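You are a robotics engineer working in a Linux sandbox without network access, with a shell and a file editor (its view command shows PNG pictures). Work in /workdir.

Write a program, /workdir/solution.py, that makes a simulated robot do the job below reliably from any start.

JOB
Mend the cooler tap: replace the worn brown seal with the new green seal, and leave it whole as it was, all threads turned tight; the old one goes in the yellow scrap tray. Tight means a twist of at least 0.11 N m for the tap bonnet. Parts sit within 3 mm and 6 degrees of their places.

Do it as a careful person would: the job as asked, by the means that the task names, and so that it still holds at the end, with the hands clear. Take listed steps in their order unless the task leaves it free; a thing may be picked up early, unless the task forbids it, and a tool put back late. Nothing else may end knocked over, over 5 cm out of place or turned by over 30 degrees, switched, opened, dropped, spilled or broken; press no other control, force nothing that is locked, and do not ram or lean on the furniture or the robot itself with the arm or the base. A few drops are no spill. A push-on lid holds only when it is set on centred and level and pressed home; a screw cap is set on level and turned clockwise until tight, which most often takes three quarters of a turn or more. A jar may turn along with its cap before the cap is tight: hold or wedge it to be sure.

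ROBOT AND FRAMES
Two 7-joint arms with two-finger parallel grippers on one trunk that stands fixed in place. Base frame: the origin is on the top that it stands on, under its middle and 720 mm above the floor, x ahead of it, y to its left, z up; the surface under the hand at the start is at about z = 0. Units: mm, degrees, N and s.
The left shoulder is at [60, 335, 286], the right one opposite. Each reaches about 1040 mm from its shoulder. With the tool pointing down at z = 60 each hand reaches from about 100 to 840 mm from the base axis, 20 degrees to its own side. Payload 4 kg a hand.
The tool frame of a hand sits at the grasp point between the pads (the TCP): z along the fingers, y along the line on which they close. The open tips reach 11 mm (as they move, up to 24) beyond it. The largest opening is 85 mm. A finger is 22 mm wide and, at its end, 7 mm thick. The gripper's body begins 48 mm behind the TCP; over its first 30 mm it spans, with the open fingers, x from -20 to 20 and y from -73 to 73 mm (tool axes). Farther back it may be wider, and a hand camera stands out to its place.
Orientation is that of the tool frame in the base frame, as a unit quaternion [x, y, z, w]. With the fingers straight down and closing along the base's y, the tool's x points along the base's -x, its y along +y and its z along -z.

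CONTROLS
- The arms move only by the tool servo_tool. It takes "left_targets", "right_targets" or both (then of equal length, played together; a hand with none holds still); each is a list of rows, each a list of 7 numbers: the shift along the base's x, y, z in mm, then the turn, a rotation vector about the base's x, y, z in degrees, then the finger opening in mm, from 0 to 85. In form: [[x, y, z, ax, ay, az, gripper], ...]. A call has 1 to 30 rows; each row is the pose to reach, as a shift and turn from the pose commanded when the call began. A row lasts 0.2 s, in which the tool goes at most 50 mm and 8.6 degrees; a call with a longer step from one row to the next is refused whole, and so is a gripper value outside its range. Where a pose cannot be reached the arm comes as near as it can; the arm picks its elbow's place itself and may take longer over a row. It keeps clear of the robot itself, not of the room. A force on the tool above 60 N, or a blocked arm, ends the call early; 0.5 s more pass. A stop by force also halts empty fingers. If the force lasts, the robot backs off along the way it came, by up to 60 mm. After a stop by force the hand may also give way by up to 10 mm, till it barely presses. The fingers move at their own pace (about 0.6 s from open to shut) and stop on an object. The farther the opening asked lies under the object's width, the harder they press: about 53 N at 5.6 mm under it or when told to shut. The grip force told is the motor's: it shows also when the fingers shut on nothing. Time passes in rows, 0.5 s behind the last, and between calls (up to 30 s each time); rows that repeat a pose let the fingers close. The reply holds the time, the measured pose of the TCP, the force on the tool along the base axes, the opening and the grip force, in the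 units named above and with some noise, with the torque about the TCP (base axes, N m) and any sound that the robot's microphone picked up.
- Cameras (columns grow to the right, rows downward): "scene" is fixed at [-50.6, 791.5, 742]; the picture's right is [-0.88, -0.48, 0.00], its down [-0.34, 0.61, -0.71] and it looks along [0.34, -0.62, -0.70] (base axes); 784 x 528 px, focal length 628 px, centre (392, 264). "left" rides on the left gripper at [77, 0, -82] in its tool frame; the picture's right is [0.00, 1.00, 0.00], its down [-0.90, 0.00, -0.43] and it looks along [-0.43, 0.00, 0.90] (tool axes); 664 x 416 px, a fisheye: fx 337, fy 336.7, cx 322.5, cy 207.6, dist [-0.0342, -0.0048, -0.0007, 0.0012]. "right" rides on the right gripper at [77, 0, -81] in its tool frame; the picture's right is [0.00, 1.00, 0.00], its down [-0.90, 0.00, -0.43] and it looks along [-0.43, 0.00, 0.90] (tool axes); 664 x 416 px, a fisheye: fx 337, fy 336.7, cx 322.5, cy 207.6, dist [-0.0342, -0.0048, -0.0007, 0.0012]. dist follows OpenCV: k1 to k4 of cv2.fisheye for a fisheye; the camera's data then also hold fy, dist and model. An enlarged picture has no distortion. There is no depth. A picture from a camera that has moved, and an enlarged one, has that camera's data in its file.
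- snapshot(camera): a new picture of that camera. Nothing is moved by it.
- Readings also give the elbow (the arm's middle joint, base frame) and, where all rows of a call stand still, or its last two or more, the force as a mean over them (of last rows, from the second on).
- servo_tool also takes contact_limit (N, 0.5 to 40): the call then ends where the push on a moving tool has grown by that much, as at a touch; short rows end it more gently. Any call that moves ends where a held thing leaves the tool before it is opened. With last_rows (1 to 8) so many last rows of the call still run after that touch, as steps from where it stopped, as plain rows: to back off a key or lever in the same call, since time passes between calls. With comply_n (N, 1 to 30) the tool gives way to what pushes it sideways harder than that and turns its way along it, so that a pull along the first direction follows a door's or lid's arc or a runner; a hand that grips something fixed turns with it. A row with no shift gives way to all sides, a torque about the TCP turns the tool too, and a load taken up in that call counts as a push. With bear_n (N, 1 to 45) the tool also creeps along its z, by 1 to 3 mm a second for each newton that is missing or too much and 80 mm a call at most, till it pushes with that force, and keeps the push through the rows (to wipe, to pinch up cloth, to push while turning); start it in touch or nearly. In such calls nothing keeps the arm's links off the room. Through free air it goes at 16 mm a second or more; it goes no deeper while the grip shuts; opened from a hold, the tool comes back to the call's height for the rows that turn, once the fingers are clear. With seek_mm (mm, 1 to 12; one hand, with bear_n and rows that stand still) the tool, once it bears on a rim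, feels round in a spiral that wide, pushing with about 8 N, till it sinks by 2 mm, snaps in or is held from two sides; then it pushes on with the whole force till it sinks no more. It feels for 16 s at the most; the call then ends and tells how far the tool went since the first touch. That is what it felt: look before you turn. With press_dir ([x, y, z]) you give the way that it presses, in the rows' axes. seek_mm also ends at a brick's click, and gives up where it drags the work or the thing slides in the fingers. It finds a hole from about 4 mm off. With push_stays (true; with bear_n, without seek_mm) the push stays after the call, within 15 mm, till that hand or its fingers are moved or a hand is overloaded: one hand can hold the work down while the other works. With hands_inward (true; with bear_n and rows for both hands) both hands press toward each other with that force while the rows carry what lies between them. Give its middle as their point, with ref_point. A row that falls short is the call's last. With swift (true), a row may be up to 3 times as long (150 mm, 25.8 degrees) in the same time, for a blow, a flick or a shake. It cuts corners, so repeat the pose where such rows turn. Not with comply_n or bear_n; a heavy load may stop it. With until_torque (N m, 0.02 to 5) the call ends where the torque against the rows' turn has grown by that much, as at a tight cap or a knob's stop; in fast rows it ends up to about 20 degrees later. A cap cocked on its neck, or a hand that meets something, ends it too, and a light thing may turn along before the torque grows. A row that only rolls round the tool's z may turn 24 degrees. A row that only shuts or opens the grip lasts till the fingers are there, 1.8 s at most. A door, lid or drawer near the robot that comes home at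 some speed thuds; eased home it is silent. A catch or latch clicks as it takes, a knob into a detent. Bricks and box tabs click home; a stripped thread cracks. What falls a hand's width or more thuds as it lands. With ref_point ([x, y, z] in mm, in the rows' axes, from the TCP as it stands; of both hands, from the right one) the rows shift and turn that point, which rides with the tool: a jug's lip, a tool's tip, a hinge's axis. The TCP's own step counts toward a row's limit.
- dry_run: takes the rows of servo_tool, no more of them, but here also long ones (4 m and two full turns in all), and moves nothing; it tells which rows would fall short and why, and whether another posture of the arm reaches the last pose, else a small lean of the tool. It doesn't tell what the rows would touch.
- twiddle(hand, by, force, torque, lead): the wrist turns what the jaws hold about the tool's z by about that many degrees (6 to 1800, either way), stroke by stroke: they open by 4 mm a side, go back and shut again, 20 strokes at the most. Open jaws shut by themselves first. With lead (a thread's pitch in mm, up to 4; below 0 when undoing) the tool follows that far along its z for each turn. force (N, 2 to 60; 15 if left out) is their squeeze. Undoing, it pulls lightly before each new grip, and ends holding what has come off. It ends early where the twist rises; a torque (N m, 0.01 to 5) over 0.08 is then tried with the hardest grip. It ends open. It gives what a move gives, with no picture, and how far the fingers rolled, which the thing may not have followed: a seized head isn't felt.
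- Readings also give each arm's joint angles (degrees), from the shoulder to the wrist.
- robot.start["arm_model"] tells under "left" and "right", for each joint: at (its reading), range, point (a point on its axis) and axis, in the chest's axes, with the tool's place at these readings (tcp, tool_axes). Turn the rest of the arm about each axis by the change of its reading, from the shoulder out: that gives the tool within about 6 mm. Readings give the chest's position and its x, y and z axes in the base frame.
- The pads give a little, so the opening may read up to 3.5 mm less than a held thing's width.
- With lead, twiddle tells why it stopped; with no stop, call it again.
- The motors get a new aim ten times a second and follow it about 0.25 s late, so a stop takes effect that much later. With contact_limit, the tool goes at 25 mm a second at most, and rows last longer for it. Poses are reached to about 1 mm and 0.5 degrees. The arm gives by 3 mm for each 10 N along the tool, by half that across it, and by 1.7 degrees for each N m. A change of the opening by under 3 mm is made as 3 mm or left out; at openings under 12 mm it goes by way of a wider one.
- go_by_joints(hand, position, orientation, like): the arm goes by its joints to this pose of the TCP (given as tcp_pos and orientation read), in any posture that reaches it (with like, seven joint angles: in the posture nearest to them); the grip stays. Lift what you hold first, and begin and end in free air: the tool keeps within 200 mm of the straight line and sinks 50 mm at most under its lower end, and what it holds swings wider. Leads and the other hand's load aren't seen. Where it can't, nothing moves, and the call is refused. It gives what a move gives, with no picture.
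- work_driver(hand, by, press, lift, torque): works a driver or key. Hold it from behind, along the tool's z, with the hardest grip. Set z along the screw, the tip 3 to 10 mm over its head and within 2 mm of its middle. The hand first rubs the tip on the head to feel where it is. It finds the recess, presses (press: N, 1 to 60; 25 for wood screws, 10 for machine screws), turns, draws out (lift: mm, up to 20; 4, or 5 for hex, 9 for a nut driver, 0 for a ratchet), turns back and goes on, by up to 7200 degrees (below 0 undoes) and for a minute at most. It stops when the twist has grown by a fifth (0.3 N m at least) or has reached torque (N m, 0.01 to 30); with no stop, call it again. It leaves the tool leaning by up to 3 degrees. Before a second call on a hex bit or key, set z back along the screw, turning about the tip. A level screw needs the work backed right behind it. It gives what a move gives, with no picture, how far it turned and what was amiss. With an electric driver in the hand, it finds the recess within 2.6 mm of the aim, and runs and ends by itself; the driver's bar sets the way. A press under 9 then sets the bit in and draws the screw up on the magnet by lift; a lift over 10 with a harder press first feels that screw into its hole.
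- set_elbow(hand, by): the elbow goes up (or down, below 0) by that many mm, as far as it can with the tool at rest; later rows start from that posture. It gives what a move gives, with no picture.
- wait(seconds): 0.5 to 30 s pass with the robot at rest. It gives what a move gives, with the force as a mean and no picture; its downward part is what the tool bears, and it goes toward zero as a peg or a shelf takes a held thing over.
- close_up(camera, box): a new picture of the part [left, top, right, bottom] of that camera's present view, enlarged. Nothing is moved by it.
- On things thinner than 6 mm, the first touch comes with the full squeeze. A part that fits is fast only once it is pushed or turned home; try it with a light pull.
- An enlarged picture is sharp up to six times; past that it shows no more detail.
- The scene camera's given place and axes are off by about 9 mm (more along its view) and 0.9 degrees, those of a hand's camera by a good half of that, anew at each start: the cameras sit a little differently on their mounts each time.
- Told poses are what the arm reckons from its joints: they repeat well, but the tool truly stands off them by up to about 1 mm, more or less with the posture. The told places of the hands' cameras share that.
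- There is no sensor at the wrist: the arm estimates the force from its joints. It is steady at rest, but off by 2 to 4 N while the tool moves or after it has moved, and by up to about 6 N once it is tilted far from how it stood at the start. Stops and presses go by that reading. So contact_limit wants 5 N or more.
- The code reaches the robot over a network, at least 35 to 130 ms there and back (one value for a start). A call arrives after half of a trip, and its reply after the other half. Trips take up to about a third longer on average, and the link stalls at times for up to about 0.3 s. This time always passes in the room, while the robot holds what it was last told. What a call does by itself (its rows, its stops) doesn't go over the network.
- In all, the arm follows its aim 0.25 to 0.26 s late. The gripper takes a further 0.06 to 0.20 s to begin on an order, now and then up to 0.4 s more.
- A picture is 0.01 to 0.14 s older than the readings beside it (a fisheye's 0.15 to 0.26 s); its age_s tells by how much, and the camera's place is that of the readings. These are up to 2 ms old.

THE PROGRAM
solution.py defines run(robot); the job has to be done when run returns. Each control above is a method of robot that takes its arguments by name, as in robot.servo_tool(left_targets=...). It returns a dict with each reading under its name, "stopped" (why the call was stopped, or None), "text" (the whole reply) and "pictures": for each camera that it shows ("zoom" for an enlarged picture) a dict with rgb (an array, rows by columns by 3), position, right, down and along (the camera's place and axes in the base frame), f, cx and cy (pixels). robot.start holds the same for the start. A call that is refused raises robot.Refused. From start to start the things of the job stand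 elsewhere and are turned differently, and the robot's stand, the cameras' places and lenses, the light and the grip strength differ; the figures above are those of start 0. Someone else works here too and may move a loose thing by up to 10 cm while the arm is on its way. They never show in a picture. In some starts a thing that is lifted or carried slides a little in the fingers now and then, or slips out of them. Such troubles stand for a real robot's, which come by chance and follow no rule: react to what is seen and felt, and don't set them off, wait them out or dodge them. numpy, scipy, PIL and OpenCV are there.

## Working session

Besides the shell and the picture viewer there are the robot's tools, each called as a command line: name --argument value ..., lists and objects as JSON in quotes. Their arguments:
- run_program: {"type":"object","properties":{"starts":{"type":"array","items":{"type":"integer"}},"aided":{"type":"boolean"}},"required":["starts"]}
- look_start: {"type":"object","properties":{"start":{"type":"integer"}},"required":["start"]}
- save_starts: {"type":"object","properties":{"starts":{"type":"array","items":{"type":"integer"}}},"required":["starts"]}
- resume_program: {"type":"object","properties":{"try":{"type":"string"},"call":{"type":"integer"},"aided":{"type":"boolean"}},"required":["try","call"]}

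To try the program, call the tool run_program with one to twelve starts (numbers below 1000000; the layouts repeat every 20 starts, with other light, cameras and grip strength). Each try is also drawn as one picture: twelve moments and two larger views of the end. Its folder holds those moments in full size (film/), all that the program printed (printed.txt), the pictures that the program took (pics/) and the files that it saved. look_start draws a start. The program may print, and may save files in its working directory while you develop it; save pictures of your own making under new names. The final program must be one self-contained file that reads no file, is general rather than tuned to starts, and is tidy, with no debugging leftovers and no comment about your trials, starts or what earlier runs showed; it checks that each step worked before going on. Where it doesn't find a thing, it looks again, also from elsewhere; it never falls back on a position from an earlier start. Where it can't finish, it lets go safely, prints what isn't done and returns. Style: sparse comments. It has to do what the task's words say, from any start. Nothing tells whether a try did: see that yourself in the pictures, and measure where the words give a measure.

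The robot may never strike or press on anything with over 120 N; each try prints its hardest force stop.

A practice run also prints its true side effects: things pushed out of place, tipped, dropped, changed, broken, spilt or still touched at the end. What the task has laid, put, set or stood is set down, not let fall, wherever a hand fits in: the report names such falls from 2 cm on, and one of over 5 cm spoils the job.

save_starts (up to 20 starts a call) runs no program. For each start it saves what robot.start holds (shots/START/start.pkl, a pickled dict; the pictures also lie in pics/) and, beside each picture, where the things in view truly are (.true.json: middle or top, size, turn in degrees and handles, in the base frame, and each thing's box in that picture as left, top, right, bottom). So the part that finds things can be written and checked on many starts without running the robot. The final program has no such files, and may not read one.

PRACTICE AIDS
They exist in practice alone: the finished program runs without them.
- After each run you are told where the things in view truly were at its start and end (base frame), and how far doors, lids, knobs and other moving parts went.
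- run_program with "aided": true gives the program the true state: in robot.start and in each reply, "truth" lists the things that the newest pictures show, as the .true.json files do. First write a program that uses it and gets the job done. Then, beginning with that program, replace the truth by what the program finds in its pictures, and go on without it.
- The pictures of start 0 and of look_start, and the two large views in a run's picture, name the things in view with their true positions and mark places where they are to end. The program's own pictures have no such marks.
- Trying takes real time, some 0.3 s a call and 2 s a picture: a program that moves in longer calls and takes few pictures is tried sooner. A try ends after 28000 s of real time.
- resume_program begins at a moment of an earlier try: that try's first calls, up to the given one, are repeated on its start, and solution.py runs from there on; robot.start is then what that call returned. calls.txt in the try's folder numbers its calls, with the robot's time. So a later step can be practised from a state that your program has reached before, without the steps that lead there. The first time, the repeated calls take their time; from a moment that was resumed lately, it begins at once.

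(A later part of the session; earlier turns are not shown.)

```bash
cd /workdir; cat src/40_fit.py src/50_arm.py
```

```text
# ---------------------------------------------------------------- measuring

LEVEL, FREE = np.eye(3)[:2], np.eye(3)
SURE, OVERLAP, GRAIN = 0.3, 5.0, 0.8


def colour_share(views, points, shifts, colour, others):
    """How much of the points shows the colour, for each of the shifts."""
    total, count = np.zeros(len(shifts)), 1e-6
    for view in views:
        seen = points[view.shows(points, others)]
        if len(seen) and len(shifts):
            total += view.sample(view.mask(colour), seen + shifts[:, None]).sum(1)
            count += len(seen)
    return total / count


def edge_share(views, body, shifts, step, others):
    """How well the pictures' edges follow the body's, for each of the shifts."""
    total, count = np.zeros(len(shifts)), 0.0
    for view in views:
        points, tangents = body.shape.edges(body.local(view.p), max(1.0, 1.2 * step))
        points, tangents = body.world(points), tangents @ body.R.T
        seen = view.shows(points, others)
        count += max(seen.sum(), 0.6 * len(seen))
        if seen.any():
            points, tangents = points[seen], tangents[seen]
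            run = unit(view.project(points + 0.1 * tangents) - view.project(points))
            normal = np.stack([run[:, 1] ** 2 - run[:, 0] ** 2, -2 * run[:, 0] * run[:, 1]], -1)
            field = view.edge_field(np.clip(step, 0.5, GRAIN if body.shape.ribs else np.inf) * view.focal[0] / length(body.p - view.p))
            total += (view.sample(field, points + shifts[:, None]) * normal).sum((1, 2))
    return total / count


def fit(views, guesses, reach, slides=LEVEL, spins=(), others=(), colour=None):
    """The pose near one of the guesses whose outline, and colour if given, suit the pictures best, and how well."""
    def best_shift(body, step, cells):
        shifts = grid(*[np.arange(-cells, cells + 1) * step] * len(slides)).reshape(-1, len(slides)) @ np.array(slides)
        shifts, weights = shifts[body.bottom + shifts[:, 2] > -OVERLAP], 1.0
        if colour is not None:
            core = body.world(body.shape.core)
            shifts = shifts[colour_share(views, core[::5], shifts, colour, ()) > 0.15]
            weights = np.minimum(colour_share(views, core, shifts, colour, others) / 0.5, 1)
        if not len(shifts):
            return 0.0, body
        scores = weights * edge_share(views, body, shifts, step, others)
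        return scores.max(), Body(body.shape, body.p + shifts[np.argmax(scores)], body.R)

    def refine(body):
        for step in (0.67 * wide, 1.0, 0.5, 0.25, 0.12):
            score, body = best_shift(body, step, 2)
            for axis in spins:
                turned = [body.turned(axis * k * step * 1.6) for k in (-2, -1, 0, 1, 2)]
                score, body = max((best_shift(one, step, 2) for one in turned), key=lambda item: item[0])
        return score, body

    wide = max(1.5, reach / 10)
    coarse = sorted((best_shift(guess, wide, int(np.ceil(reach / wide))) for guess in guesses), key=lambda item: -item[0])
    free = len(slides) == 3
    starts = itertools.islice((body for _, body in coarse if not free or body.gap(others) > -OVERLAP), 6 if free else 4)
    score, body = max(map(refine, starts), key=lambda item: item[0], default=(0.0, guesses[0]))
    return body, score


def fit_tap(view, shape, blob, spacing):
    """The tap whose paddle shows at the blob, and how well it fits."""
    guesses = [Body(shape, at_height(blob - 22 * direction(a), 0), turn(a * UP)) for a in range(0, 360, spacing)]
    return fit([view], guesses, 14, spins=[UP])


def spot_tap(views):
    """What looks most like the tap on bare table, or None."""
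    best, likeliest = 0.015, None
    for view in views:
        for blob in view.blobs("blue", 97, 400, 4000):
            share = view.table_round(blob, 110, 150)
            if share > 0.2 and length(blob) < 1100:
                tap, score = fit_tap(view, TAP, blob, 10)
                if share * score ** 2 > best:
                    best, likeliest = share * score ** 2, tap
    return likeliest


def table_texture(view, points):
    """The table's grain seen from above, and where it is the bare table's."""
    image = np.log(view.sample(view.rgb, points) + 1)
    level = image.mean(2)
    smooth = cv2.GaussianBlur(level, (0, 0), 1.2)
    grain = smooth - cv2.GaussianBlur(level, (0, 0), 4)
    usual = np.log(view.grey + 1)
    tint = cv2.GaussianBlur(image - level[..., None], (0, 0), 2) - (usual - usual.mean())
    bare = (np.abs(smooth - usual.mean()) < 0.6) & (np.abs(grain) < 0.09) & (length(tint) < 0.12)
    return grain, cv2.erode(bare.astype(np.uint8), np.ones((45, 45)), borderValue=0) > 0


def peak_offset(before, at, after):
    return 0.5 * (before - after) / min(before - 2 * at + after, -1e-6)


def calibrate(views, centre):
    """The camera mount that makes the table's grain agree between views; None if it does not."""
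    points = grid(np.arange(-200, 200), np.arange(-200, 200), [0])[:, :, 0] + at_height(centre, 0)
    mount, half = np.zeros(6), 18
    for reach in (24, 4):
        for view in views:
            view.mount(mount)
        textures = [table_texture(view, points) for view in views]
        pairs, wide = [], half + reach
        for (first, (grain, bare)), (second, (other, other_bare)) in itertools.combinations(zip(views, textures), 2):
            here, there = [], []
            for i, j in itertools.product(range(wide, 400 - wide, 20), repeat=2):
                if bare[i, j] and other_bare[i, j]:
                    fits = cv2.matchTemplate(other[i - wide:i + wide + 1, j - wide:j + wide + 1],
                                             grain[i - half:i + half + 1, j - half:j + half + 1], cv2.TM_CCOEFF_NORMED)
                    a, b = np.unravel_index(np.argmax(fits), fits.shape)
                    if fits[a, b] > 0.6 and 0 < a < 2 * reach and 0 < b < 2 * reach:
                        here.append(points[i, j])
                        there.append(points[i, j] + [a - reach + peak_offset(*fits[a - 1:a + 2, b]),
                                                     b - reach + peak_offset(*fits[a, b - 1:b + 2]), 0])
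            if here:
                seen = first.project(np.array(here)), second.project(np.array(there))
                pairs += [(first, second, *seen), (second, first, *seen[::-1])]

        def misfit(trial):
            for view in views:
                view.mount(trial)
            errors = [(second.project(first.hit(a)) - b).ravel() for first, second, a, b in pairs]
            return np.concatenate(errors + [trial * [0.1, 0.1, 0.1, 1, 1, 1]])

        result = least_squares(misfit, mount, loss="soft_l1", f_scale=0.3)
        mount = result.x
    errors = misfit(mount)
    return mount if len(errors) > 400 and np.median(np.abs(errors)) < 0.6 else None
# ---------------------------------------------------------------- arms

UPPER_ARM, FOREARM, WRIST, SHOULDER_Z = 420.0, 314.0, 309.5, 286.0
READY_OUT, READY_Z = 420.0, 430.0
HOVER_Z, NEARBY = 150.0, 45.0
CAMERA = np.array([77.0, 0.0, -82.0])
HALF_PARKED, PARKED = (4, 50, 85), (2, 25, 45)


class Pose:
    """A tool pose: the camera is opposite the yaw, and a tilt leans the wrist toward the yaw."""

    def __init__(self, p, yaw, tilt=0.0):
        self.p, self.yaw, self.tilt = np.array(p, float), yaw, tilt
        (c, s, _), (ct, st, _) = direction(yaw), direction(tilt)
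        self.R = np.array([[-ct * c, -s, -st * c], [-ct * s, c, -st * s], [st, 0, -ct]])

    def to(self, p):
        return Pose(p, self.yaw, self.tilt)

    def at(self, z):
        return self.to(at_height(self.p, z))

    def raised(self, by):
        return self.to(self.p + by * UP)

    def backed(self, by):
        return self.to(self.p - by * self.R[:, 2])

    def hover(self):
        """Where the way to this pose leaves the free air."""
        return self.backed(NEARBY).at(max(self.backed(NEARBY).p[2], HOVER_Z))

    def near(self, other, distance, angle):
        return length(self.p - other.p) < distance and abs(wrap(self.yaw - other.yaw)) + abs(self.tilt - other.tilt) < angle


class Arm:
    def __init__(self, robot, name):
        self.robot, self.name, self.reading = robot, name, robot.start
        self.model = robot.start["arm_model"][name]
        self.chest = np.array(robot.start["chest position"], float)
        self.base = at_height(self.chest + self.model["point"][0], 0)
        self.opening = 85.0
        self.mount, self.grey = None, None
        self.home_bearing = self.bearing(self.pose.p)
        self.parked = False

    def read(self, key):
        return np.array(self.reading[f"{self.name}_{key}"], float)

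    @property
    def R(self):
        return Rotation.from_quat(self.read("orientation")).as_matrix()

    @property
    def pose(self):
        R = self.R
        yaw = heading(R[:, 1]) - 90
        return Pose(self.read("tcp_pos"), yaw, np.degrees(np.arctan2(-R[:, 2] @ direction(yaw), -R[2, 2])))

    def bearing(self, point):
        return heading(point - self.base)

    def roll(self, pose):
        """The tool's yaw counted from the middle of the last joint's range."""
        return wrap(pose.yaw - self.bearing(pose.p) + 180)

    def rolling(self, poses):
        """A small cost for how far the hand has to roll to each pose."""
        return np.abs(np.array([self.roll(pose) for pose in poses]) - self.roll(self.pose)) / 10

    def rolled(self, p, roll, tilt=0.0):
        return Pose(p, self.bearing(p) - 180 + roll, tilt)

    @staticmethod
    def fold(out, up):
        """Shoulder and elbow angles that put the wrist so far out from the shoulder and above it."""
        span = np.hypot(out, up)
        shoulder = np.arccos(np.clip((UPPER_ARM ** 2 + span ** 2 - FOREARM ** 2) / (2 * UPPER_ARM * span), -1, 1))
        elbow = np.arccos(np.clip((span ** 2 - UPPER_ARM ** 2 - FOREARM ** 2) / (2 * UPPER_ARM * FOREARM), -1, 1))
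        return np.degrees([np.arctan2(out, up) - shoulder, elbow])

    def posture(self, p, R):
        """For tool poses with the elbow up: how awkward they are (infinite out of reach) and points on the forearm."""
        along, across = R[..., 2], R[..., 1]
        wrist = p - WRIST * along
        reach = wrist - at_height(self.base, SHOULDER_Z)
        span = length(reach)
        lean, bend = self.fold(length(reach[:, :2]), reach[:, 2])
        slope = np.radians(lean + bend)[:, None]
        forearm = np.sin(slope) * unit(reach * [1, 1, 0]) + np.cos(slope) * UP
        flex, hinge = angle_between(forearm, along), np.cross(along, forearm)
        # The wrist flips over where the hand comes into line with the forearm, or bends back beyond it.
        crook = np.degrees(np.arctan2((hinge * unit(np.cross(reach, UP))).sum(1), (forearm * along).sum(1)))
        roll = np.maximum(angle_between(hinge, across), abs(wrap(heading(across) + 90 - self.bearing(p))))
        excess = np.maximum([(span - 660) / 4, 2 * (8 - lean), (roll - 100) / 2, flex - 100, 15 - crook], 0).sum(0)
        reached = (262 < span) & (span < 729) & (crook > 5) & (flex < 112) & (roll < 152) & (lean > -25) & (reach[:, 0] > -60)
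        strain = np.where(reached, excess + roll / 20 + angle_between(along, -UP) / 2, np.inf)
        return strain, wrist[:, None] - np.array([[80.0], [160.0], [240.0]]) * forearm[:, None]

    def call(self, control, **arguments):
        self.reading = getattr(self.robot, control)(**arguments)
        return self.reading

    def play(self, rows, **options):
        """Run rows of shift and turn; True if a touch or twist that was asked for ended them."""
        targets = [[*map(float, row), float(self.opening)] for row in rows]
        reply = self.call("servo_tool", **{f"{self.name}_targets": targets}, **options)
        stopped = reply["stopped"]
        if stopped and "left the tool" in stopped:
            raise Dropped("a part slipped out of the fingers")
        if stopped and ("asked" in stopped or "seek_mm" in options):
            return True
        if stopped:
            raise Trouble(f"the {self.name} arm was stopped: {stopped}")
        if "out of reach" in reply["text"] and np.any(rows):
            raise OutOfReach(f"the {self.name} arm fell short")
        return False

    def between(self, poses, step, swing):
        """The poses on the way through the given ones, so many mm and degrees apart at most."""
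        way = []
        for a, b in zip(poses, poses[1:]):
            first, last = np.r_[a.p, self.roll(a), a.tilt], np.r_[b.p, self.roll(b), b.tilt]
            near = max(min(apart(a.p, self.base), apart(b.p, self.base), apart((a.p + b.p) / 2, self.base)), 100)
            angle = np.hypot(abs(last[3] - first[3]) + np.degrees(apart(a.p, b.p) / near), b.tilt - a.tilt)
            count = int(max(length(b.p - a.p) / step, angle / swing)) + 1
            way += [self.rolled(v[:3], v[3], v[4]) for v in np.linspace(first, last, count + 1)[1:]] + [b]
        return way

    def rows(self, poses):
        start, R, rows, last = self.read("tcp_pos"), self.R, [], np.zeros(3)
        for pose in poses:
            vector = Rotation.from_matrix(pose.R @ R.T).as_rotvec(degrees=True)
            last = min((vector + 360 * k * unit(vector) for k in (-1, 0, 1)), key=lambda v: length(v - last))
            rows.append(np.r_[pose.p - start, last])
        return rows

    def can(self, *poses):
        way = self.between([self.pose, *poses], 250, 50)
        targets = [[*map(float, row), float(self.opening)] for row in self.rows(way[:30])]
        return not self.robot.dry_run(**{f"{self.name}_targets": targets}).get(f"{self.name} hand would fall short")

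    def go(self, *poses, step=38.0, **options):
        way = self.between([self.pose, *poses], step, 7.0)
        way.append(way[-1])
        for part in np.array_split(way, (len(way) + 29) // 30):
            if self.play(self.rows(part), **options):
                return True
        return False

    def settle(self, pose):
        """Take out what the arm stands off the pose."""
        for _ in range(3):
            if apart(self.pose.p, pose.p) < 0.25:
                break
            self.go(pose)

    def nudge(self, rise, roll=0.0, step=2.0, swing=8.0, **options):
        """Shift and roll about the upright from the pose commanded last; for moves in contact."""
        count = min(int(max(abs(rise) / step, abs(roll) / swing) - 1e-6) + 1, 30)
        return self.play([(0, 0, rise * k / count, 0, 0, roll * k / count) for k in range(1, count + 1)], **options)

    def grip(self, opening):
        self.opening = opening
        self.nudge(0)
        return float(self.read("grip_width"))

    def take_posture(self, bearing, lean, bend, flex, roll):
        """Go by the joints to a posture with the elbow up and in the plane of the arm."""
        axes = np.array(self.model["axis"], float)
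        side = np.sign(axes[0, 2])
        joints = [side * bearing, lean, 0, bend, 0, flex, side * roll]
        R, p = np.array(self.model["tool_axes"], float).T, np.array(self.model["tcp"], float)
        for joint, at, point, axis in list(zip(joints, self.model["at"], self.model["point"], axes))[::-1]:
            step = turn(unit(axis) * (joint - at))
            R, p = step @ R, step @ (p - point) + point
        self.call("go_by_joints", hand=self.name, position=(p + self.chest).tolist(),
                  orientation=Rotation.from_matrix(R).as_quat().tolist(), like=[float(j) for j in joints])
        if self.reading["stopped"]:
            raise Trouble(f"the {self.name} arm was stopped: {self.reading['stopped']}")

    def rise(self):
        """Draw the hand up and in from wherever it hangs."""
        p = self.pose.p
        shift = self.base + min(apart(p, self.base), READY_OUT) * direction(self.bearing(p)) + READY_Z * UP - p
        count = int(length(shift) / 35) + 1
        with contextlib.suppress(OutOfReach):
            self.play([np.r_[shift * k / count, 0, 0, 0] for k in range(1, count + 1)])

    def ready(self):
        lean, bend = self.fold(READY_OUT, READY_Z + WRIST - SHOULDER_Z)
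        if self.parked:
            self.take_posture(self.home_bearing, *HALF_PARKED, 0)
        self.take_posture(self.home_bearing, lean, bend, 180 - lean - bend, 0)
        self.parked = False

    def park(self):
        """Stand the arm upright over its own foot."""
        for posture in (HALF_PARKED, PARKED):
            self.take_posture(self.home_bearing, *posture, 0)
        self.parked = True

    def unwind(self):
        """Take an arm whose joints have wound up back to the plain posture, high over the bench."""
        self.rise()
        self.ready()

    def straighten(self):
        if np.abs(self.read("joint angles")[[2, 4]]).max() > 115:
            self.unwind()
        elif abs(self.read("joint angles")[2]) > 35:
            self.call("set_elbow", hand=self.name, by=100)

    def view(self, picture):
        hand = Body(hand_shape(float(self.read("grip_width"))), self.read("tcp_pos"), self.R)
        return View(picture, np.zeros(6) if self.mount is None else self.mount, self.grey, hand)

    def snapshot(self):
        return self.view(self.robot.snapshot(camera=self.name)["pictures"][self.name])

    def close_up(self, wide, point, radius):
        """An enlarged picture round a point of the present wide view."""
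        middle = wide.project(point)
        half = np.clip(wide.focal[0] * radius / length(point - wide.p), 30, 200)
        middle = np.clip(middle, half, wide.size - half)
        box = [int(v) for v in (*(middle - half), *(middle + half))]
        return self.view(self.robot.close_up(camera=self.name, box=box)["pictures"]["zoom"])
```

```bash
cd /workdir; cat src/60_room.py
```

```text
# ---------------------------------------------------------------- parts and the room

YAWS = range(0, 360, 15)
TIP_BEYOND, TIP_CLEAR = 7.0, 1.5
ROUND, ALONG_X, ALONG_Y, ALONG_Z = None, 0, 1, 2


class Part:
    """A loose part of the tap; a hold is a point, the axis that the pads close along and the width there.

    The first hold is the one that it goes onto the tap with.
    """

    def __init__(self, name, shape, colour, seat, middle, holds, sure=SURE):
        self.name, self.shape, self.colour, self.seat, self.sure = name, shape, colour, seat, sure
        self.middle, self.holds = np.array(middle, float), holds
        point, _, self.width = holds[0]
        self.grip, self.opening = point[2] + finger_tip(self.width) - TIP_BEYOND, self.width + 23
        self.body, self.on_tap, self.last_seen, self.home = None, False, None, None
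        self.fell, self.failed = False, []

    def attitudes(self):
        """The ways it can rest on a level top."""
        yaws = [turn(a * UP) for a in range(0, 360, 10)]
        if self.shape is PADDLE:
            rests = [np.eye(3), turn([180, 0, 0]) @ turn([0, -10, 0]), turn([90, 0, 0]), turn([-90, 0, 0])]
            return [yaw @ rest for rest in rests for yaw in yaws]
        lying = [yaw @ turn([0, 90, 0]) for yaw in yaws]
        if self.shape is SEAL:
            return [np.eye(3)] + lying + [yaw @ turn([0, 101, 0]) for yaw in yaws]
        return [np.eye(3)] + (lying[:18] if self.shape is SPRING else lying + [turn([180, 0, 0])])

    def resting(self, point, floor):
        """Its resting poses round a point on a level top."""
        bodies = [Body(self.shape, at_height(point - R @ self.middle, 0), R) for R in self.attitudes()]
        return [Body(self.shape, body.p + (floor - body.bottom) * UP, body.R) for body in bodies]

    def leaning(self, point):
        """Poses round a point in all attitudes."""
        attitudes = [turn(137.5 * k * UP) @ turn([0, np.degrees(np.arccos(z)), 0]) @ turn(spin * UP)
                     for k, z in enumerate(np.linspace(1, -1, 130 if self.shape is PADDLE else 240))
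                     for spin in (range(0, 360, 18) if self.shape is PADDLE else [0])]
        return [Body(self.shape, point - R @ self.middle, R) for R in attitudes]

    def lose(self):
        if self.body is not None:
            self.last_seen = self.body.world(self.middle)
        self.body, self.on_tap = None, False

    def spin(self, before, after):
        """How far it has turned about the upright, as far as that shows."""
        if self.shape is PADDLE:
            return wrap(heading(after.R[:, 0]) - heading(before.R[:, 0]))
        return 0.0 if before.level else wrap(heading(after.R[:, 2]) - heading(before.R[:, 2]))

    def poses(self, body, hold, tilts, skews=(0,)):
        """Tool poses that put the pads on the hold."""
        point, axis, width = hold
        closing = np.cross(UP, body.R[:, 2]) if axis is ROUND else body.R[:, axis]
        yaws = [heading(closing) + side + skew for side in (90, -90) for skew in skews if abs(closing[2]) < 0.3]
        return [Pose(body.world(point), yaw, tilt).backed(finger_tip(width) - TIP_BEYOND)
                for yaw in (YAWS if axis is ROUND and body.level else yaws) for tilt in tilts]

    def plain_grips(self, body, tilts):
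        return [Grip(self, body, pose, hold[2], cost=15 * rank).cleared()
                for rank, hold in enumerate(self.holds[:1] if body.upright else self.holds[1:])
                for pose in self.poses(body, hold, tilts)]

    def tight_grips(self, body, tilts):
        """Grips for where there is little room: barely opened, skewed, off the middle or shallow."""
        grips = []
        for hold, slide, rise in itertools.product(self.holds, (0, -7, 7), (0, 4, 8)):
            for pose in self.poses(body, hold, tilts, (0, -18, 18)):
                grip = Grip(self, body, pose.to(pose.p + slide * direction(pose.yaw)), hold[2]).cleared()
                grips.append(Grip(self, body, grip.pose.raised(rise), hold[2], cost=2 * abs(slide) + 5 * rise, tight=True))
        return grips

    def righting_grips(self, body, tilts):
        """Grips that set it down upright, or a quarter turn nearer to that."""
        ends = [body, Body(self.shape, body.world(2 * self.middle), body.R @ turn([180, 0, 0]))]
        hold, grips = self.holds[1], []
        for end, pose in itertools.product(ends[:1 + (self.shape is SPRING)], self.poses(body, hold, tilts)):
            axis = end.R[:, 2] @ pose.R
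            tilt = np.degrees(np.arctan2(axis[0], -axis[2])) if end.R[2, 2] > -0.7 else pose.tilt - np.copysign(90, pose.tilt)
            if abs(tilt) < 85:
                grips.append(Grip(self, end, pose, hold[2], tilt).cleared())
        return grips


class Grip:
    """A part as it lies in the fingers: the pose that takes it and the tool's tilt that sets it down."""

    def __init__(self, part, body, pose, width, tilt=None, cost=0.0, tight=False):
        self.part, self.width, self.cost, self.tight = part, width, cost, tight
        self.opening = min(width + (11 if tight else 23), 85)
        self.tilt = pose.tilt if tilt is None else tilt
        self.pose, self.R, self.offset = pose, pose.R.T @ body.R, (body.p - pose.p) @ pose.R

    def body(self, pose):
        return Body(self.part.shape, pose.p + pose.R @ self.offset, pose.R @ self.R)

    def cleared(self):
        """Shift the grip till the finger tips miss the table, both in taking the part and in setting it down."""
        for pose in (Pose(np.zeros(3), 0, self.tilt), self.pose):
            corner = pose.p[2] + pose.R[2, 2] * finger_tip(self.width) - 11 * abs(pose.R[2, 0])
            shift = pose.R[2] * max(self.body(pose).bottom + TIP_CLEAR - corner, 0)
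            self.pose, self.offset = self.pose.to(self.pose.p + self.pose.R @ shift), self.offset - shift
        return self

    def placing(self, point, yaw):
        """The tool pose that rests the part on the point."""
        pose = Pose(np.zeros(3), yaw, self.tilt)
        body = self.body(pose)
        middle = body.p if body.upright else body.world(self.part.shape.hull).mean(0)
        return pose.to(point - at_height(middle, body.bottom))

    def balls(self):
        points = self.part.shape.hull @ self.R.T + self.offset
        return np.c_[points, np.full(len(points), 6.0)]


class Room:
    """What stands where, and how the hands get about in it."""

    def __init__(self, arms, parts):
        self.arms, self.parts = arms, parts
        self.stand, self.tray, self.leaflet, self.fences = None, None, [], []
        self.cells = grid(np.arange(-100, 1000, 5), np.arange(-900, 900, 5), [0])[:, :, 0]
        self.bare = np.zeros(self.cells.shape[:2], bool)
        self.taken = []
        self.random = np.random.default_rng(0)

    def note_bare(self, view, error=np.zeros(3)):
        points = self.cells + error
        self.bare |= (view.sample(view.mask("table"), points) > 0.9) & view.shows(points)

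    def fence(self):
        """Keep the hands from the bins at the bench's sides, and from the wall behind the leaflet."""
        front = self.stand.R[:, 0]
        back = min(self.leaflet[1].world(SHEET_PROP.hull) @ front) if self.leaflet else self.stand.p @ front - 350
        self.fences = [Body(BINS, self.stand.p, self.stand.R, 10.0), Body(WALL, back * front, self.stand.R)]

    def on_bench(self, point):
        return apart(point, self.stand.p) < 560 and all(body.distance(at_height(point, 9)) > -9 for body in self.fences)

    def things(self, skip=()):
        bodies = [self.stand, self.tray, *(part.body for part in self.parts)]
        return [body for body in bodies if body is not None and body not in skip]

    def screens(self, part, arm):
        """What may hide the part from a camera; a tray that is not yet measured is left out."""
        return [body for body in self.things([part.body]) + self.furniture(arm) if body.shape is not ROUGH_TRAY]

    def furniture(self, arm):
        bodies = [Body(MAST, at_height(arm.chest, 0), margin=8), *self.leaflet, *self.fences]
        bodies += [Body(COLUMN, other.base, margin=8) for other in self.arms]
        return bodies + [Body(UPRIGHT_ARM, other.base, margin=8) for other in self.arms if other is not arm]

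    def floor(self, point):
        """The height of the top under the point: the table, the tap's plate or the tray's bottom."""
        plates = [body for body in (self.stand, self.tray) if body is not None]
        return 4.0 if any(body.shape.distance(body.local(at_height(point, 2))) < 0 for body in plates) else 0.0

    def cost(self, arm, poses, opening, skip=(), grip=None, leaving=False, tight=False):
        """How awkward or narrow each pose is; infinite where it is out of reach or hits something.

        When leaving, the hand stands at the first pose and may stay as near to a thing as it is there.
        A tight pose may use up the things' margins.
        """
        p, R = np.reshape([pose.p for pose in poses], (-1, 3)), np.reshape([pose.R for pose in poses], (-1, 3, 3))
        costs, forearm = arm.posture(p, R)
        if leaving:
            costs[length(p - p[0]) < 20] = 0
        good = np.flatnonzero(np.isfinite(costs))
        if len(good):
            balls = hand_balls(opening) if grip is None else np.vstack([hand_balls(opening), grip.balls()])
            points = np.concatenate([p[good, None] + balls[:, :3] @ R[good].transpose(0, 2, 1), forearm[good]], 1)
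            radii = np.r_[balls[:, 3], [50] * 3]
            gaps = [(body.distance(points) - radii).min(1) + tight * body.margin
                    for body in self.things(skip) + self.furniture(arm)]
            gaps.append((points[..., 2] - radii).min(1))
            for gap in gaps:
                least = min(0, gap[0] - 0.5) if leaving else 0
                costs[good] += np.where(gap < least, np.inf, np.maximum(25 - gap, 0))
            if leaving:
                costs[good] += np.maximum(85 - gaps[-1], 0)
        return costs

    def access(self, arm, poses, opening, skip=(), tight=False):
        """The cost of coming down to each pose."""
        costs = self.cost(arm, poses, opening, skip, tight=tight)
        for back in (20, NEARBY, None):
            good = np.flatnonzero(np.isfinite(costs))
            earlier = [poses[i].backed(back) if back else poses[i].hover() for i in good]
            costs[good] = np.maximum(costs[good], self.cost(arm, earlier, opening, skip, tight=tight and bool(back)))
        return costs

    def waypoints(self, arm, start, goal):
        """Poses that a way from the start to the goal may pass."""
        poses = [Pose(at_height(a.p, z), b.yaw, b.tilt) for a in (start, goal) for b in (start, goal)
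                 for z in (150, 190, 250, 340)]
        ends = np.array([[*pose.p, arm.roll(pose), pose.tilt] for pose in (start, goal)])
        low, high = ends.min(0) - [220, 220, 0, 30, 0], ends.max(0) + [220, 220, 0, 30, 0]
        low[2], high[2] = 130, max(high[2], 260)
        return poses + [arm.rolled(v[:3], v[3], v[4]) for v in self.random.uniform(low, high, (300, 5))]

    def routes(self, arm, goal, grip):
        """Free ways to the goal, each leg checked only when a shortest way would use it."""
        start, width = arm.pose, arm.opening if grip is None else grip.width
        poses = [start, goal] + self.waypoints(arm, start, goal)
        costs = self.cost(arm, poses, width, grip=grip, leaving=True)
        if not np.isfinite(costs[1]):
            return
        poses, costs = list(itertools.compress(poses, np.isfinite(costs))), costs[np.isfinite(costs)]
        places = np.array([[*pose.p, arm.roll(pose), 2 * pose.tilt] for pose in poses])
        lengths = length(places[:, None] - places) + 40
        weights = lengths * (1 + (costs[:, None] + costs) / 120)
        checked = set()
        for _ in range(400):
            totals, previous = dijkstra(weights, indices=0, return_predecessors=True)
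            if not np.isfinite(totals[1]):
                return
            way = [1]
            while way[0]:
                way.insert(0, previous[way[0]])
            legs = [leg for leg in zip(way, way[1:]) if leg not in checked]
            for i, j in legs:
                along = self.cost(arm, [start] + arm.between([poses[i], poses[j]], 15, 8), width, grip=grip, leaving=True)
                weights[i, j] = weights[j, i] = lengths[i, j] * (1 + (along[1:].mean() + along[1:].max()) / 120)
                checked.add((i, j))
            if not legs:
                yield [poses[i] for i in way[1:]]
                weights[max(zip(way, way[1:]), key=lambda leg: lengths[leg])] = np.inf

    def travel(self, arm, goal, then=(), grip=None):
        """Take the hand to the goal through free air; False if there is no way, or none on from there."""
        arm.straighten()
        if goal.near(arm.pose, 1, 1):
            return True
        for route in itertools.islice(self.routes(arm, goal, grip), 3):
            if arm.can(*route, *then):
                arm.go(*route)
                arm.straighten()
                if not goal.near(arm.pose, 30, 10):
                    raise Trouble(f"the {arm.name} arm wound up on its way")
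                return True
        return False

    def spots(self, worker, skip=(), near=None):
        """Free places on the table with their costs; the best are roomy, near and easy for the working arm."""
        bare = cv2.morphologyEx(self.bare.astype(np.uint8), cv2.MORPH_CLOSE, np.ones((2, 2)))
        room = 5 * cv2.distanceTransform(bare, cv2.DIST_L2, 5)[::4, ::4].ravel()
        points = self.cells[::4, ::4].reshape(-1, 3)
        costs = apart(points, self.stand.p if near is None else near) / 6
        costs += np.maximum(80 - room, 0) / 3 + 60 * (room < 45) + np.where(apart(points, self.stand.p) > 450, np.inf, 0)
        for body in self.things(skip):
            gap = body.distance(points + 3 * UP)
            costs += np.where(gap < 45, np.inf, np.maximum(90 - gap, 0))
        for body in self.furniture(worker):
            gap = body.distance(points + 40 * UP)
            costs += np.where(gap < 50, np.inf, np.maximum(150 - gap, 0) / 3)
        for point in self.taken:
            costs[apart(points, point) < 60] = np.inf
        points, costs = points[np.isfinite(costs)], costs[np.isfinite(costs)]
        poses = [worker.rolled(point + 30 * UP, roll) for roll in (-90, -45, 0, 45, 90) for point in points]
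        costs += np.minimum(np.sort(self.access(worker, poses, 62, skip).reshape(5, -1), 0)[:2], 200).sum(0)
        spots = []
        for cost, point in cheapest(list(zip(costs, points)), costs):
            if len(spots) < 50 and all(apart(point, spot) > 35 for _, spot in spots):
                spots.append((cost, point))
        return spots
```

```bash
cd /workdir; sed -n 1,400p src/70_job.py
```

```text
# ---------------------------------------------------------------- the job

PITCH, THREAD, PERCH_Z = 3.0, 9.0, 82.0
TIGHT, TWIST_DOUBT = 0.11, 0.15
TILTS = (0, 15, -15, 30, -30, 45, 55)
RIGHTING_TILTS = (0, -20, -28, -36, -44, 20, 46, 54, 62, 70)


class Job:
    def __init__(self, robot):
        self.robot = robot
        self.arms = [Arm(robot, "left"), Arm(robot, "right")]
        self.paddle = Part("paddle", PADDLE, "blue", 87, (20.7, 0, 7), [
            ((0, 0, 10), ALONG_Y, 20), ((20.7, 0, 7), ALONG_X, 61), ((36, 0, 5.5), ALONG_Y, 29), ((0, 0, 10), ALONG_Z, 19)])
        self.bonnet = Part("bonnet", BONNET, "cream", 52.3, (0, 0, 17), [
            ((0, 0, 15), ROUND, 38.5), ((0, 0, 17), ROUND, 38.5), ((0, 0, 17), ALONG_Z, 34)])
        self.spring = Part("spring", SPRING, "steel", 58, (0, 0, 12), [
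            ((0, 0, 17.5), ROUND, 14.5), ((0, 0, 12), ROUND, 14.5), ((0, 0, 12), ALONG_Z, 23.5)], sure=0.2)
        self.old_seal, self.new_seal = (Part(name, SEAL, colour, 40, (0, 0, 10), [
            ((0, 0, 37.5), ROUND, 6), ((0, 0, 10), ROUND, 20.5), ((0, 0, 30), ALONG_Z, 60.5)])
            for name, colour in (("worn seal", "brown"), ("new seal", "green")))
        self.parts = [self.paddle, self.bonnet, self.spring, self.old_seal, self.new_seal]
        self.room = Room(self.arms, self.parts)
        self.arm = self.worker = self.held = None
        self.scene_error = np.zeros(3)
        self.tap_yaw = None

    # ------------------------------------------------------------ finding things

    def scene(self):
        return View(self.robot.snapshot(camera="scene")["pictures"]["scene"])

    def survey(self):
        """Find the tap, the leaflet, the tray and the new seal, and get the better arm ready."""
        views = [View(self.robot.start["pictures"]["scene"])]
        for arm in self.arms:
            if not arm.parked:
                arm.rise()
        for _ in range(3):
            views.append(self.scene())
            tap = spot_tap(views) or spot_tap([arm.snapshot() for arm in self.arms])
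            if tap is not None:
                self.room.leaflet = find_leaflet(views, tap)
                self.lay_out(tap, views)
                self.worker = min(self.arms, key=self.unease)
                self.use(self.worker)
                if self.find_tap(views):
                    return
            self.park_all()
            views = []
        raise GiveUp("the tap is not to be found")

    def unease(self, arm):
        """How ill an arm suits the tap: too near, too far, or standing back by the leaflet."""
        tap = self.room.stand
        distance = apart(arm.base, tap.p)
        return max(distance - 480, 2.2 * (400 - distance)) + max((tap.p - arm.base) @ tap.R[:, 0], 0) / 3

    def lay_out(self, tap, views):
        """Set the tap, whole, into the room, and round it what the scene camera shows."""
        self.set_tap(tap.p, tap.R)
        for part in self.parts[:4]:
            part.on_tap, part.body = True, self.seated(part)
        self.room.fence()
        self.room.bare[:] = False
        self.room.tray = self.new_seal.body = None
        self.take_in(views, self.scene_error)

    def take_in(self, views, error=np.zeros(3)):
        """Note the bare table in the pictures, and roughly where the tray and the new seal stand."""
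        def places(*looks):
            return [at_height(p - error, 0) for p in spot_colour(views, *looks) if self.room.on_bench(p - error)]

        for view in views:
            self.room.note_bare(view, error)
        if self.room.tray is None:
            for point in places("yellow", 15, (2500, 20000), (95, 120))[:1]:
                self.room.tray = Body(ROUGH_TRAY, point)
        if self.new_seal.body is None and self.new_seal.last_seen is None:
            for point in places("green", 10, (120, 1200), (30, 50))[:1]:
                self.new_seal.body = Body(SEAL, point, margin=10)

    def use(self, arm):
        """Make this arm the one that works, with the other stood out of its way."""
        if arm is not self.arm:
            self.park_all(but=arm)
            arm.ready()
            self.arm = arm
        if arm.mount is None:
            self.calibrate(arm)

    def park_all(self, but=None):
        if self.arm is not None:
            self.withdraw()
        self.arm = None
        for arm in self.arms:
            if arm is not but and not arm.parked:
                arm.park()

    def withdraw(self):
        arm = self.arm
        if not self.room.travel(arm, arm.rolled(arm.base + READY_OUT * direction(arm.home_bearing) + READY_Z * UP, 0)):
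            arm.rise()

    def calibrate(self, arm):
        """Measure how the hand's camera sits on its mount, over bare table."""
        tried = 0
        for _, spot in self.room.spots(arm):
            out = direction(arm.bearing(spot))
            side = np.cross(UP, out)
            stations = ((40 * side, 200, 0), (-40 * side, 200, 0), (-30 * out, 200, 50), (0 * out, 150, 90),
                        (0 * out, 150, -90), (20 * out, 190, -45))
            poses = [arm.rolled(spot + shift + z * UP, roll) for shift, z, roll in stations]
            if not np.isfinite(self.room.cost(arm, poses, 85)).all():
                continue
            arm.opening, views = 85, []
            for pose in poses:
                if self.room.travel(arm, pose):
                    self.still()
                    views.append(arm.snapshot())
            if len(views) > 3:
                arm.grey = np.median([view.grey for view in views], 0)
                arm.mount = calibrate(views, spot)
            if arm.mount is not None:
                return self.take_in(views)
            tried += 1
            if tried == 3:
                break
        raise GiveUp(f"the {arm.name} hand's camera could not be measured")

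    def still(self):
        self.arm.nudge(0)

    def look_over(self, point, heights=(200, 150, 260, 340), suits=None):
        """Bring the hand's camera over a point, to a place that suits, and take a wide picture; None if there is none."""
        arm = self.arm
        for tilt, z in itertools.product((0, 25, -25, 45), heights):
            poses = [Pose(at_height(point, 20), yaw, tilt).backed(z - 20) for yaw in YAWS]
            poses = [pose for pose in poses if suits is None or suits(pose.p + pose.R @ CAMERA)]
            costs = self.room.cost(arm, poses, arm.opening, grip=self.held) + arm.rolling(poses)
            if any(self.room.travel(arm, pose, grip=self.held) for pose in cheapest(poses, costs)[:2]):
                self.still()
                return arm.snapshot()
        return None

    def find_tap(self, views):
        """Measure the tap from close by, and correct all that the scene camera showed by its error there."""
        rough = self.room.stand.p
        for heights in ((210, 250), (300, 340), (170,)):
            wide = self.look_over(rough, heights)
            blobs = [blob for blob in wide.blobs("blue", 97, 300, 4000) if apart(blob, rough) < 90] if wide else []
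            for blob in sorted(blobs, key=lambda blob: apart(blob, rough))[:2]:
                head, score = fit_tap(self.arm.close_up(wide, blob, 70), HEAD, blob, 6)
                if score > SURE:
                    self.scene_error = rough - head.p
                    for body in self.room.leaflet:
                        body.p -= self.scene_error
                    self.lay_out(head, views)
                    self.take_in([wide])
                    return True
        return False

    def set_tap(self, p, R):
        self.room.stand = Body(STAND, at_height(p, 0), R)
        for part in self.parts:
            if part.on_tap:
                part.body = Body(part.shape, at_height(p, part.body.p[2]), R)

    def seated(self, part, above=0.0):
        home = part.home or self.room.stand
        return Body(part.shape, at_height(home.p, part.seat + above), home.R)

    def tap_bodies(self, but=None):
        return [self.room.stand] + [part.body for part in self.parts if part.on_tap and part is not but]

    def track(self, part, wide, reach):
        """The part's pose if it still lies about as it did, else None."""
        before, point = part.body, part.body.world(part.middle)
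        views = [self.arm.close_up(wide, point + 6 * UP, 50 + reach)]
        # In shadow, the bonnet's side is as dark as the table.
        colour = None if part is self.bonnet else part.colour
        resting = part.resting(point, self.room.floor(point))
        alike = [body for body in resting
                 if angle_between(body.R[:, 2], before.R[:, 2]) < 25 and abs(part.spin(before, body)) < 25]
        (body, score), (_, rival) = (
            fit(views, guesses, reach, LEVEL, [UP], self.room.screens(part, self.arm), colour)
            for guesses in (alike + [before.turned(a * UP) for a in (-10, 0, 10)], resting))
        return body if score > max(part.sure, 0.8 * rival) else None

    def inspect(self, part, place):
        """The part's pose near the place, from close pictures from three sides; None if it is not there."""
        def suits(eye):
            return all(angle_between(eye - place, view.p - place) > 25 for view in views) \
                and not any(body.hides(place + 10 * UP, eye) for body in others if body.distance(place + 10 * UP) > 0)

        if self.room.tray is not None and apart(place, self.room.tray.p) < 130:
            self.find_tray()
        views, others = [], self.room.screens(part, self.arm)
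        for _ in range(3):
            wide = self.look_over(place, (place[2] + 130, place[2] + 190), suits)
            if wide is not None:
                views.append(self.arm.close_up(wide, place + 8 * UP, 70))
        if len(views) < 2:
            return None
        body, score = None, 0.0
        if place[2] < PERCH_Z:
            body, score = fit(views, part.resting(place, self.room.floor(place)), 22, LEVEL, [UP], others, part.colour)
        if score < 1.5 * part.sure:
            leaning, better = fit(views, part.leaning(place + 8 * UP), 26, FREE, FREE, others, part.colour)
            if better > 1.2 * score:
                body, score = leaning, better
        return body if score > part.sure and -OVERLAP < body.gap(others) < 2 * OVERLAP else None

    def candidates(self, part, view, middle):
        """Scores and places for the part round the middle of a wide picture."""
        cells, others = self.room.cells + 12 * UP, self.room.screens(part, self.arm)
        coloured = view.sample(view.mask(part.colour) * (1 - view.mask("table")), cells) * (apart(cells, middle) < 330)
        coloured[coloured > 0] *= view.shows(cells[coloured > 0], others)
        heat = cv2.GaussianBlur(coloured, (0, 0), 2) - cv2.GaussianBlur(coloured, (0, 0), 7)
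        places = []
        for point in cheapest(cells[heat > 0.06], -heat[heat > 0.06]):
            if len(places) < 24 and (not places or apart(places, point).min() > 30) and self.room.on_bench(point):
                places.append(point)
        fits = [fit([view], part.resting(point, self.room.floor(point)), 20, others=others, colour=part.colour)
                for point in places]
        return [(score, body.world(part.middle)) for body, score in fits if score > 0.06]

    def hiding_places(self, part):
        """Places to inspect for a lost part: after each look round, the likeliest that is left."""
        def promise(hint):
            score, place = hint
            return score * 0.7 ** sum(apart(place, pose.p) < 40 for pose in part.failed) - apart(place, near) / 3000

        near, tap, hints = part.last_seen, self.room.stand.p, []
        rings = [near + r * direction(a) for r in (150, 320) for a in (0, 180, 60, 240, 120, 300)]
        for point in [near] + list(filter(self.room.on_bench, rings)):
            wide = self.look_over(point, (220, 280))
            hints += self.candidates(part, wide, point) if wide else []
            if hints:
                _, best = max(hints, key=promise)
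                hints = [(score if apart(place, best) > 25 else 0, place) for score, place in hints]
                yield best
            if point is near and apart(near, tap) < 70:
                yield tap + PERCH_Z * UP

    def search(self, part):
        """Find a part that is not where it was."""
        part.lose()
        if part.last_seen is None:
            part.last_seen = self.room.stand.p
        if apart(part.last_seen, self.room.stand.p) < 40 and self.fell_on_tap(part):
            return
        inspected = []
        for place in self.hiding_places(part):
            if all(length(place - other) > 20 for other in inspected):
                inspected.append(place)
                part.body = self.inspect(part, place)
                if part.body is not None:
                    return
        raise GiveUp(f"the {part.name} is not to be found")

    def over_tap(self, part):
        """Bring the open hand over the tap, turned as it takes this part; gives the gripping pose."""
        self.use(self.worker)
        pose = self.tap_pose(part)
        if not self.room.travel(self.arm, pose.at(HOVER_Z), grip=self.held):
            raise Trouble("no way to the tap")
        self.arm.settle(pose.at(HOVER_Z))
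        return pose

    def tap_pose(self, part):
        stand = self.room.stand
        point = stand.p + (part.seat + part.grip) * UP
        if part is not self.paddle and self.tap_yaw is not None:
            return Pose(point, self.tap_yaw)
        poses = [Pose(point, yaw) for yaw in (heading(stand.R[:, 0]) + np.array([0, 180]) if part is self.paddle else YAWS)]
        poses = cheapest(poses, self.room.access(self.worker, poses, part.opening, self.tap_bodies()))
        if not poses:
            raise GiveUp(f"the hand cannot reach the {part.name} on the tap")
        if part is not self.paddle:
            self.tap_yaw = poses[0].yaw
        return poses[0]

    def tap_picture(self, z=85):
        self.still()
        return self.arm.close_up(self.arm.snapshot(), self.room.stand.p + z * UP, 55)

    def measure_axis(self, shape, z, others=(), spins=()):
        """Correct the tap's place from a close picture of a shape on its axis."""
        stand = self.room.stand
        body, score = fit([self.tap_picture()], [Body(shape, stand.p + z * UP, stand.R)], 3, spins=spins, others=others)
        if score > SURE:
            self.set_tap(body.p, body.R)
        return score > SURE

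    def on_axis(self, part):
        """The part as it sits on the tap's axis now, or None if it is not there."""
        view, guess = self.tap_picture(), self.seated(part)
        spins = [UP] if part is self.paddle else []
        guesses = [Body(STEM if part.shape is SEAL else part.shape, guess.p + z * UP, turn(a * UP) @ guess.R)
                   for a in (range(0, 360, 6) if spins else [0]) for z in range(-3, 30, 6)]
        others = [body for body in self.tap_bodies(part) if body.shape is STAND or body.top > part.seat + 20]
        body, score = fit([view], guesses, 3, [UP, self.arm.R[:, 1]], spins, others)
        if part.shape is SEAL:
            cup = body.world(grid(np.arange(-7, 8), np.arange(-7, 8), [18]).reshape(1, -1, 3))
            if view.sample(view.mask(part.colour), cup).mean() < 0.15:
                return None
        return Body(part.shape, body.p, body.R) if score > SURE and apart(body.p, guess.p) < 4 else None

    def fell_on_tap(self, part):
        self.arm.opening = part.opening
        self.over_tap(part)
        part.body = self.on_axis(part)
        part.on_tap = part.body is not None
        return part.on_tap

    def find_tray(self):
        """Measure where the tray stands now; gives the picture that shows it."""
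        near = self.room.stand.p if self.room.tray is None else self.room.tray.p
        for place in itertools.chain([near], self.tray_hints(near)):
            wide = self.look_over(place, (190, 250))
            for blob in sorted(wide.blobs("yellow", 15, 1500, 25000) if wide else [], key=lambda b: apart(b, place))[:2]:
                guesses = [Body(TRAY, at_height(blob, 0), turn(a * UP)) for a in range(0, 180, 4)]
                body, score = fit([wide], guesses, 40, spins=[UP])
                if score > 0.7 * SURE and apart(body.p, place) < 70:
                    self.room.tray = body
                    return wide
        raise GiveUp("the scrap tray is not to be found")

    def tray_hints(self, near):
        yield from spot_colour([self.arm.snapshot()], "yellow", 15, (1500, 25000), (95, 120))
        yield from (p - self.scene_error for p in spot_colour([self.scene()], "yellow", 15, (1500, 25000), (95, 120)))
        yield from (near + 220 * direction(a) for a in range(0, 360, 60))

    # ------------------------------------------------------------ handling

    def plans(self, arms, grips, spots=()):
        """Costs, arms and grips that can take a part and then set it on one of the spots, the best first."""
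        plans, known = [], {}
        for arm, opening in itertools.product(arms, sorted({grip.opening for grip in grips})):
            alike = [grip for grip in grips if grip.opening == opening]
            part, poses = alike[0].part, [grip.pose for grip in alike]
            reach = self.room.access(arm, poses, opening, [part.body], tight=alike[0].tight)
            for cost, grip in cheapest(list(zip(reach + arm.rolling(poses) / 2, alike)), reach):
                kind = arm, opening, round(grip.tilt)
                if kind not in known:
                    known[kind] = min((option[0] for option in self.placings(arm, grip, spots)), default=np.inf) if spots else 0
                failures = sum(grip.pose.near(pose, 25, 25) for pose in part.failed)
                plans.append((cost + grip.cost + known[kind] + 60 * (arm is not self.arm) + 60 * failures, arm, grip))
        return cheapest(plans, [plan[0] for plan in plans])

    def placings(self, arm, grip, spots):
        """Costs, spots and poses for setting a gripped part down, the best first."""
        options = [(cost, spot, grip.placing(spot, yaw)) for cost, spot in spots for yaw in YAWS]
        poses = [pose for _, _, pose in options]
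        costs = self.room.access(arm, poses, grip.opening, [grip.part.body]) + arm.rolling(poses) + [o[0] for o in options]
        return cheapest([(cost, *option[1:]) for cost, option in zip(costs, options)], costs)

    def foresee(self, grip, options, spots):
        """Order the ways to set a part down by how well it can then be taken on toward the tap, too."""
        part, upright = grip.part, grip.body(options[0][2]).upright
        options, sources = options[:60 if upright else 600], {}
        for index, (_, _, pose) in enumerate(options):
            body = grip.body(pose)
            later = part.plain_grips(body, [0]) if upright else part.righting_grips(body, RIGHTING_TILTS)
            sources.update(dict.fromkeys(later, index))
        onward = np.full(len(options), 1000.0)
        for cost, _, later in self.plans([self.worker] if upright else self.arms, list(sources), () if upright else spots):
            onward[sources[later]] = min(onward[sources[later]], cost)
        return cheapest(options, onward + [option[0] for option in options])

    def close_on(self, grip):
        """Go down round the part and grip it."""
        arm, part = self.arm, grip.part
        if arm.go(grip.pose, step=5, contact_limit=10) and length(arm.pose.p - grip.pose.p) > 4:
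            part.lose()
            raise Trouble(f"the fingers met something beside the {part.name}")
        width = arm.grip(0)
        if width < 3 or abs(width - grip.width) > (3.5 if part.body.upright and not grip.tight else 9):
            arm.grip(grip.opening)
            part.lose()
            raise Trouble(f"the fingers missed the {part.name}")

    def hold(self, grip, pose):
        """Note that the fingers have taken the part, at this pose."""
        part = grip.part
        self.held = Grip(part, grip.body(grip.pose), pose, float(self.arm.read("grip_width")),
                         grip.tilt + pose.tilt - grip.pose.tilt, tight=grip.tight)
        part.body, part.on_tap = None, False

    def holding(self):
        return self.arm.read("grip_width") > 2.5

    def check_held(self):
        if not self.holding():
            raise Dropped(f"the {self.held.part.name} is not in the fingers")

    def pick(self, arms, grips, spots=()):
        """Take a part from the table; False if none of the grips will do."""
        for _, arm, grip in self.plans(arms, grips, spots)[:6]:
```

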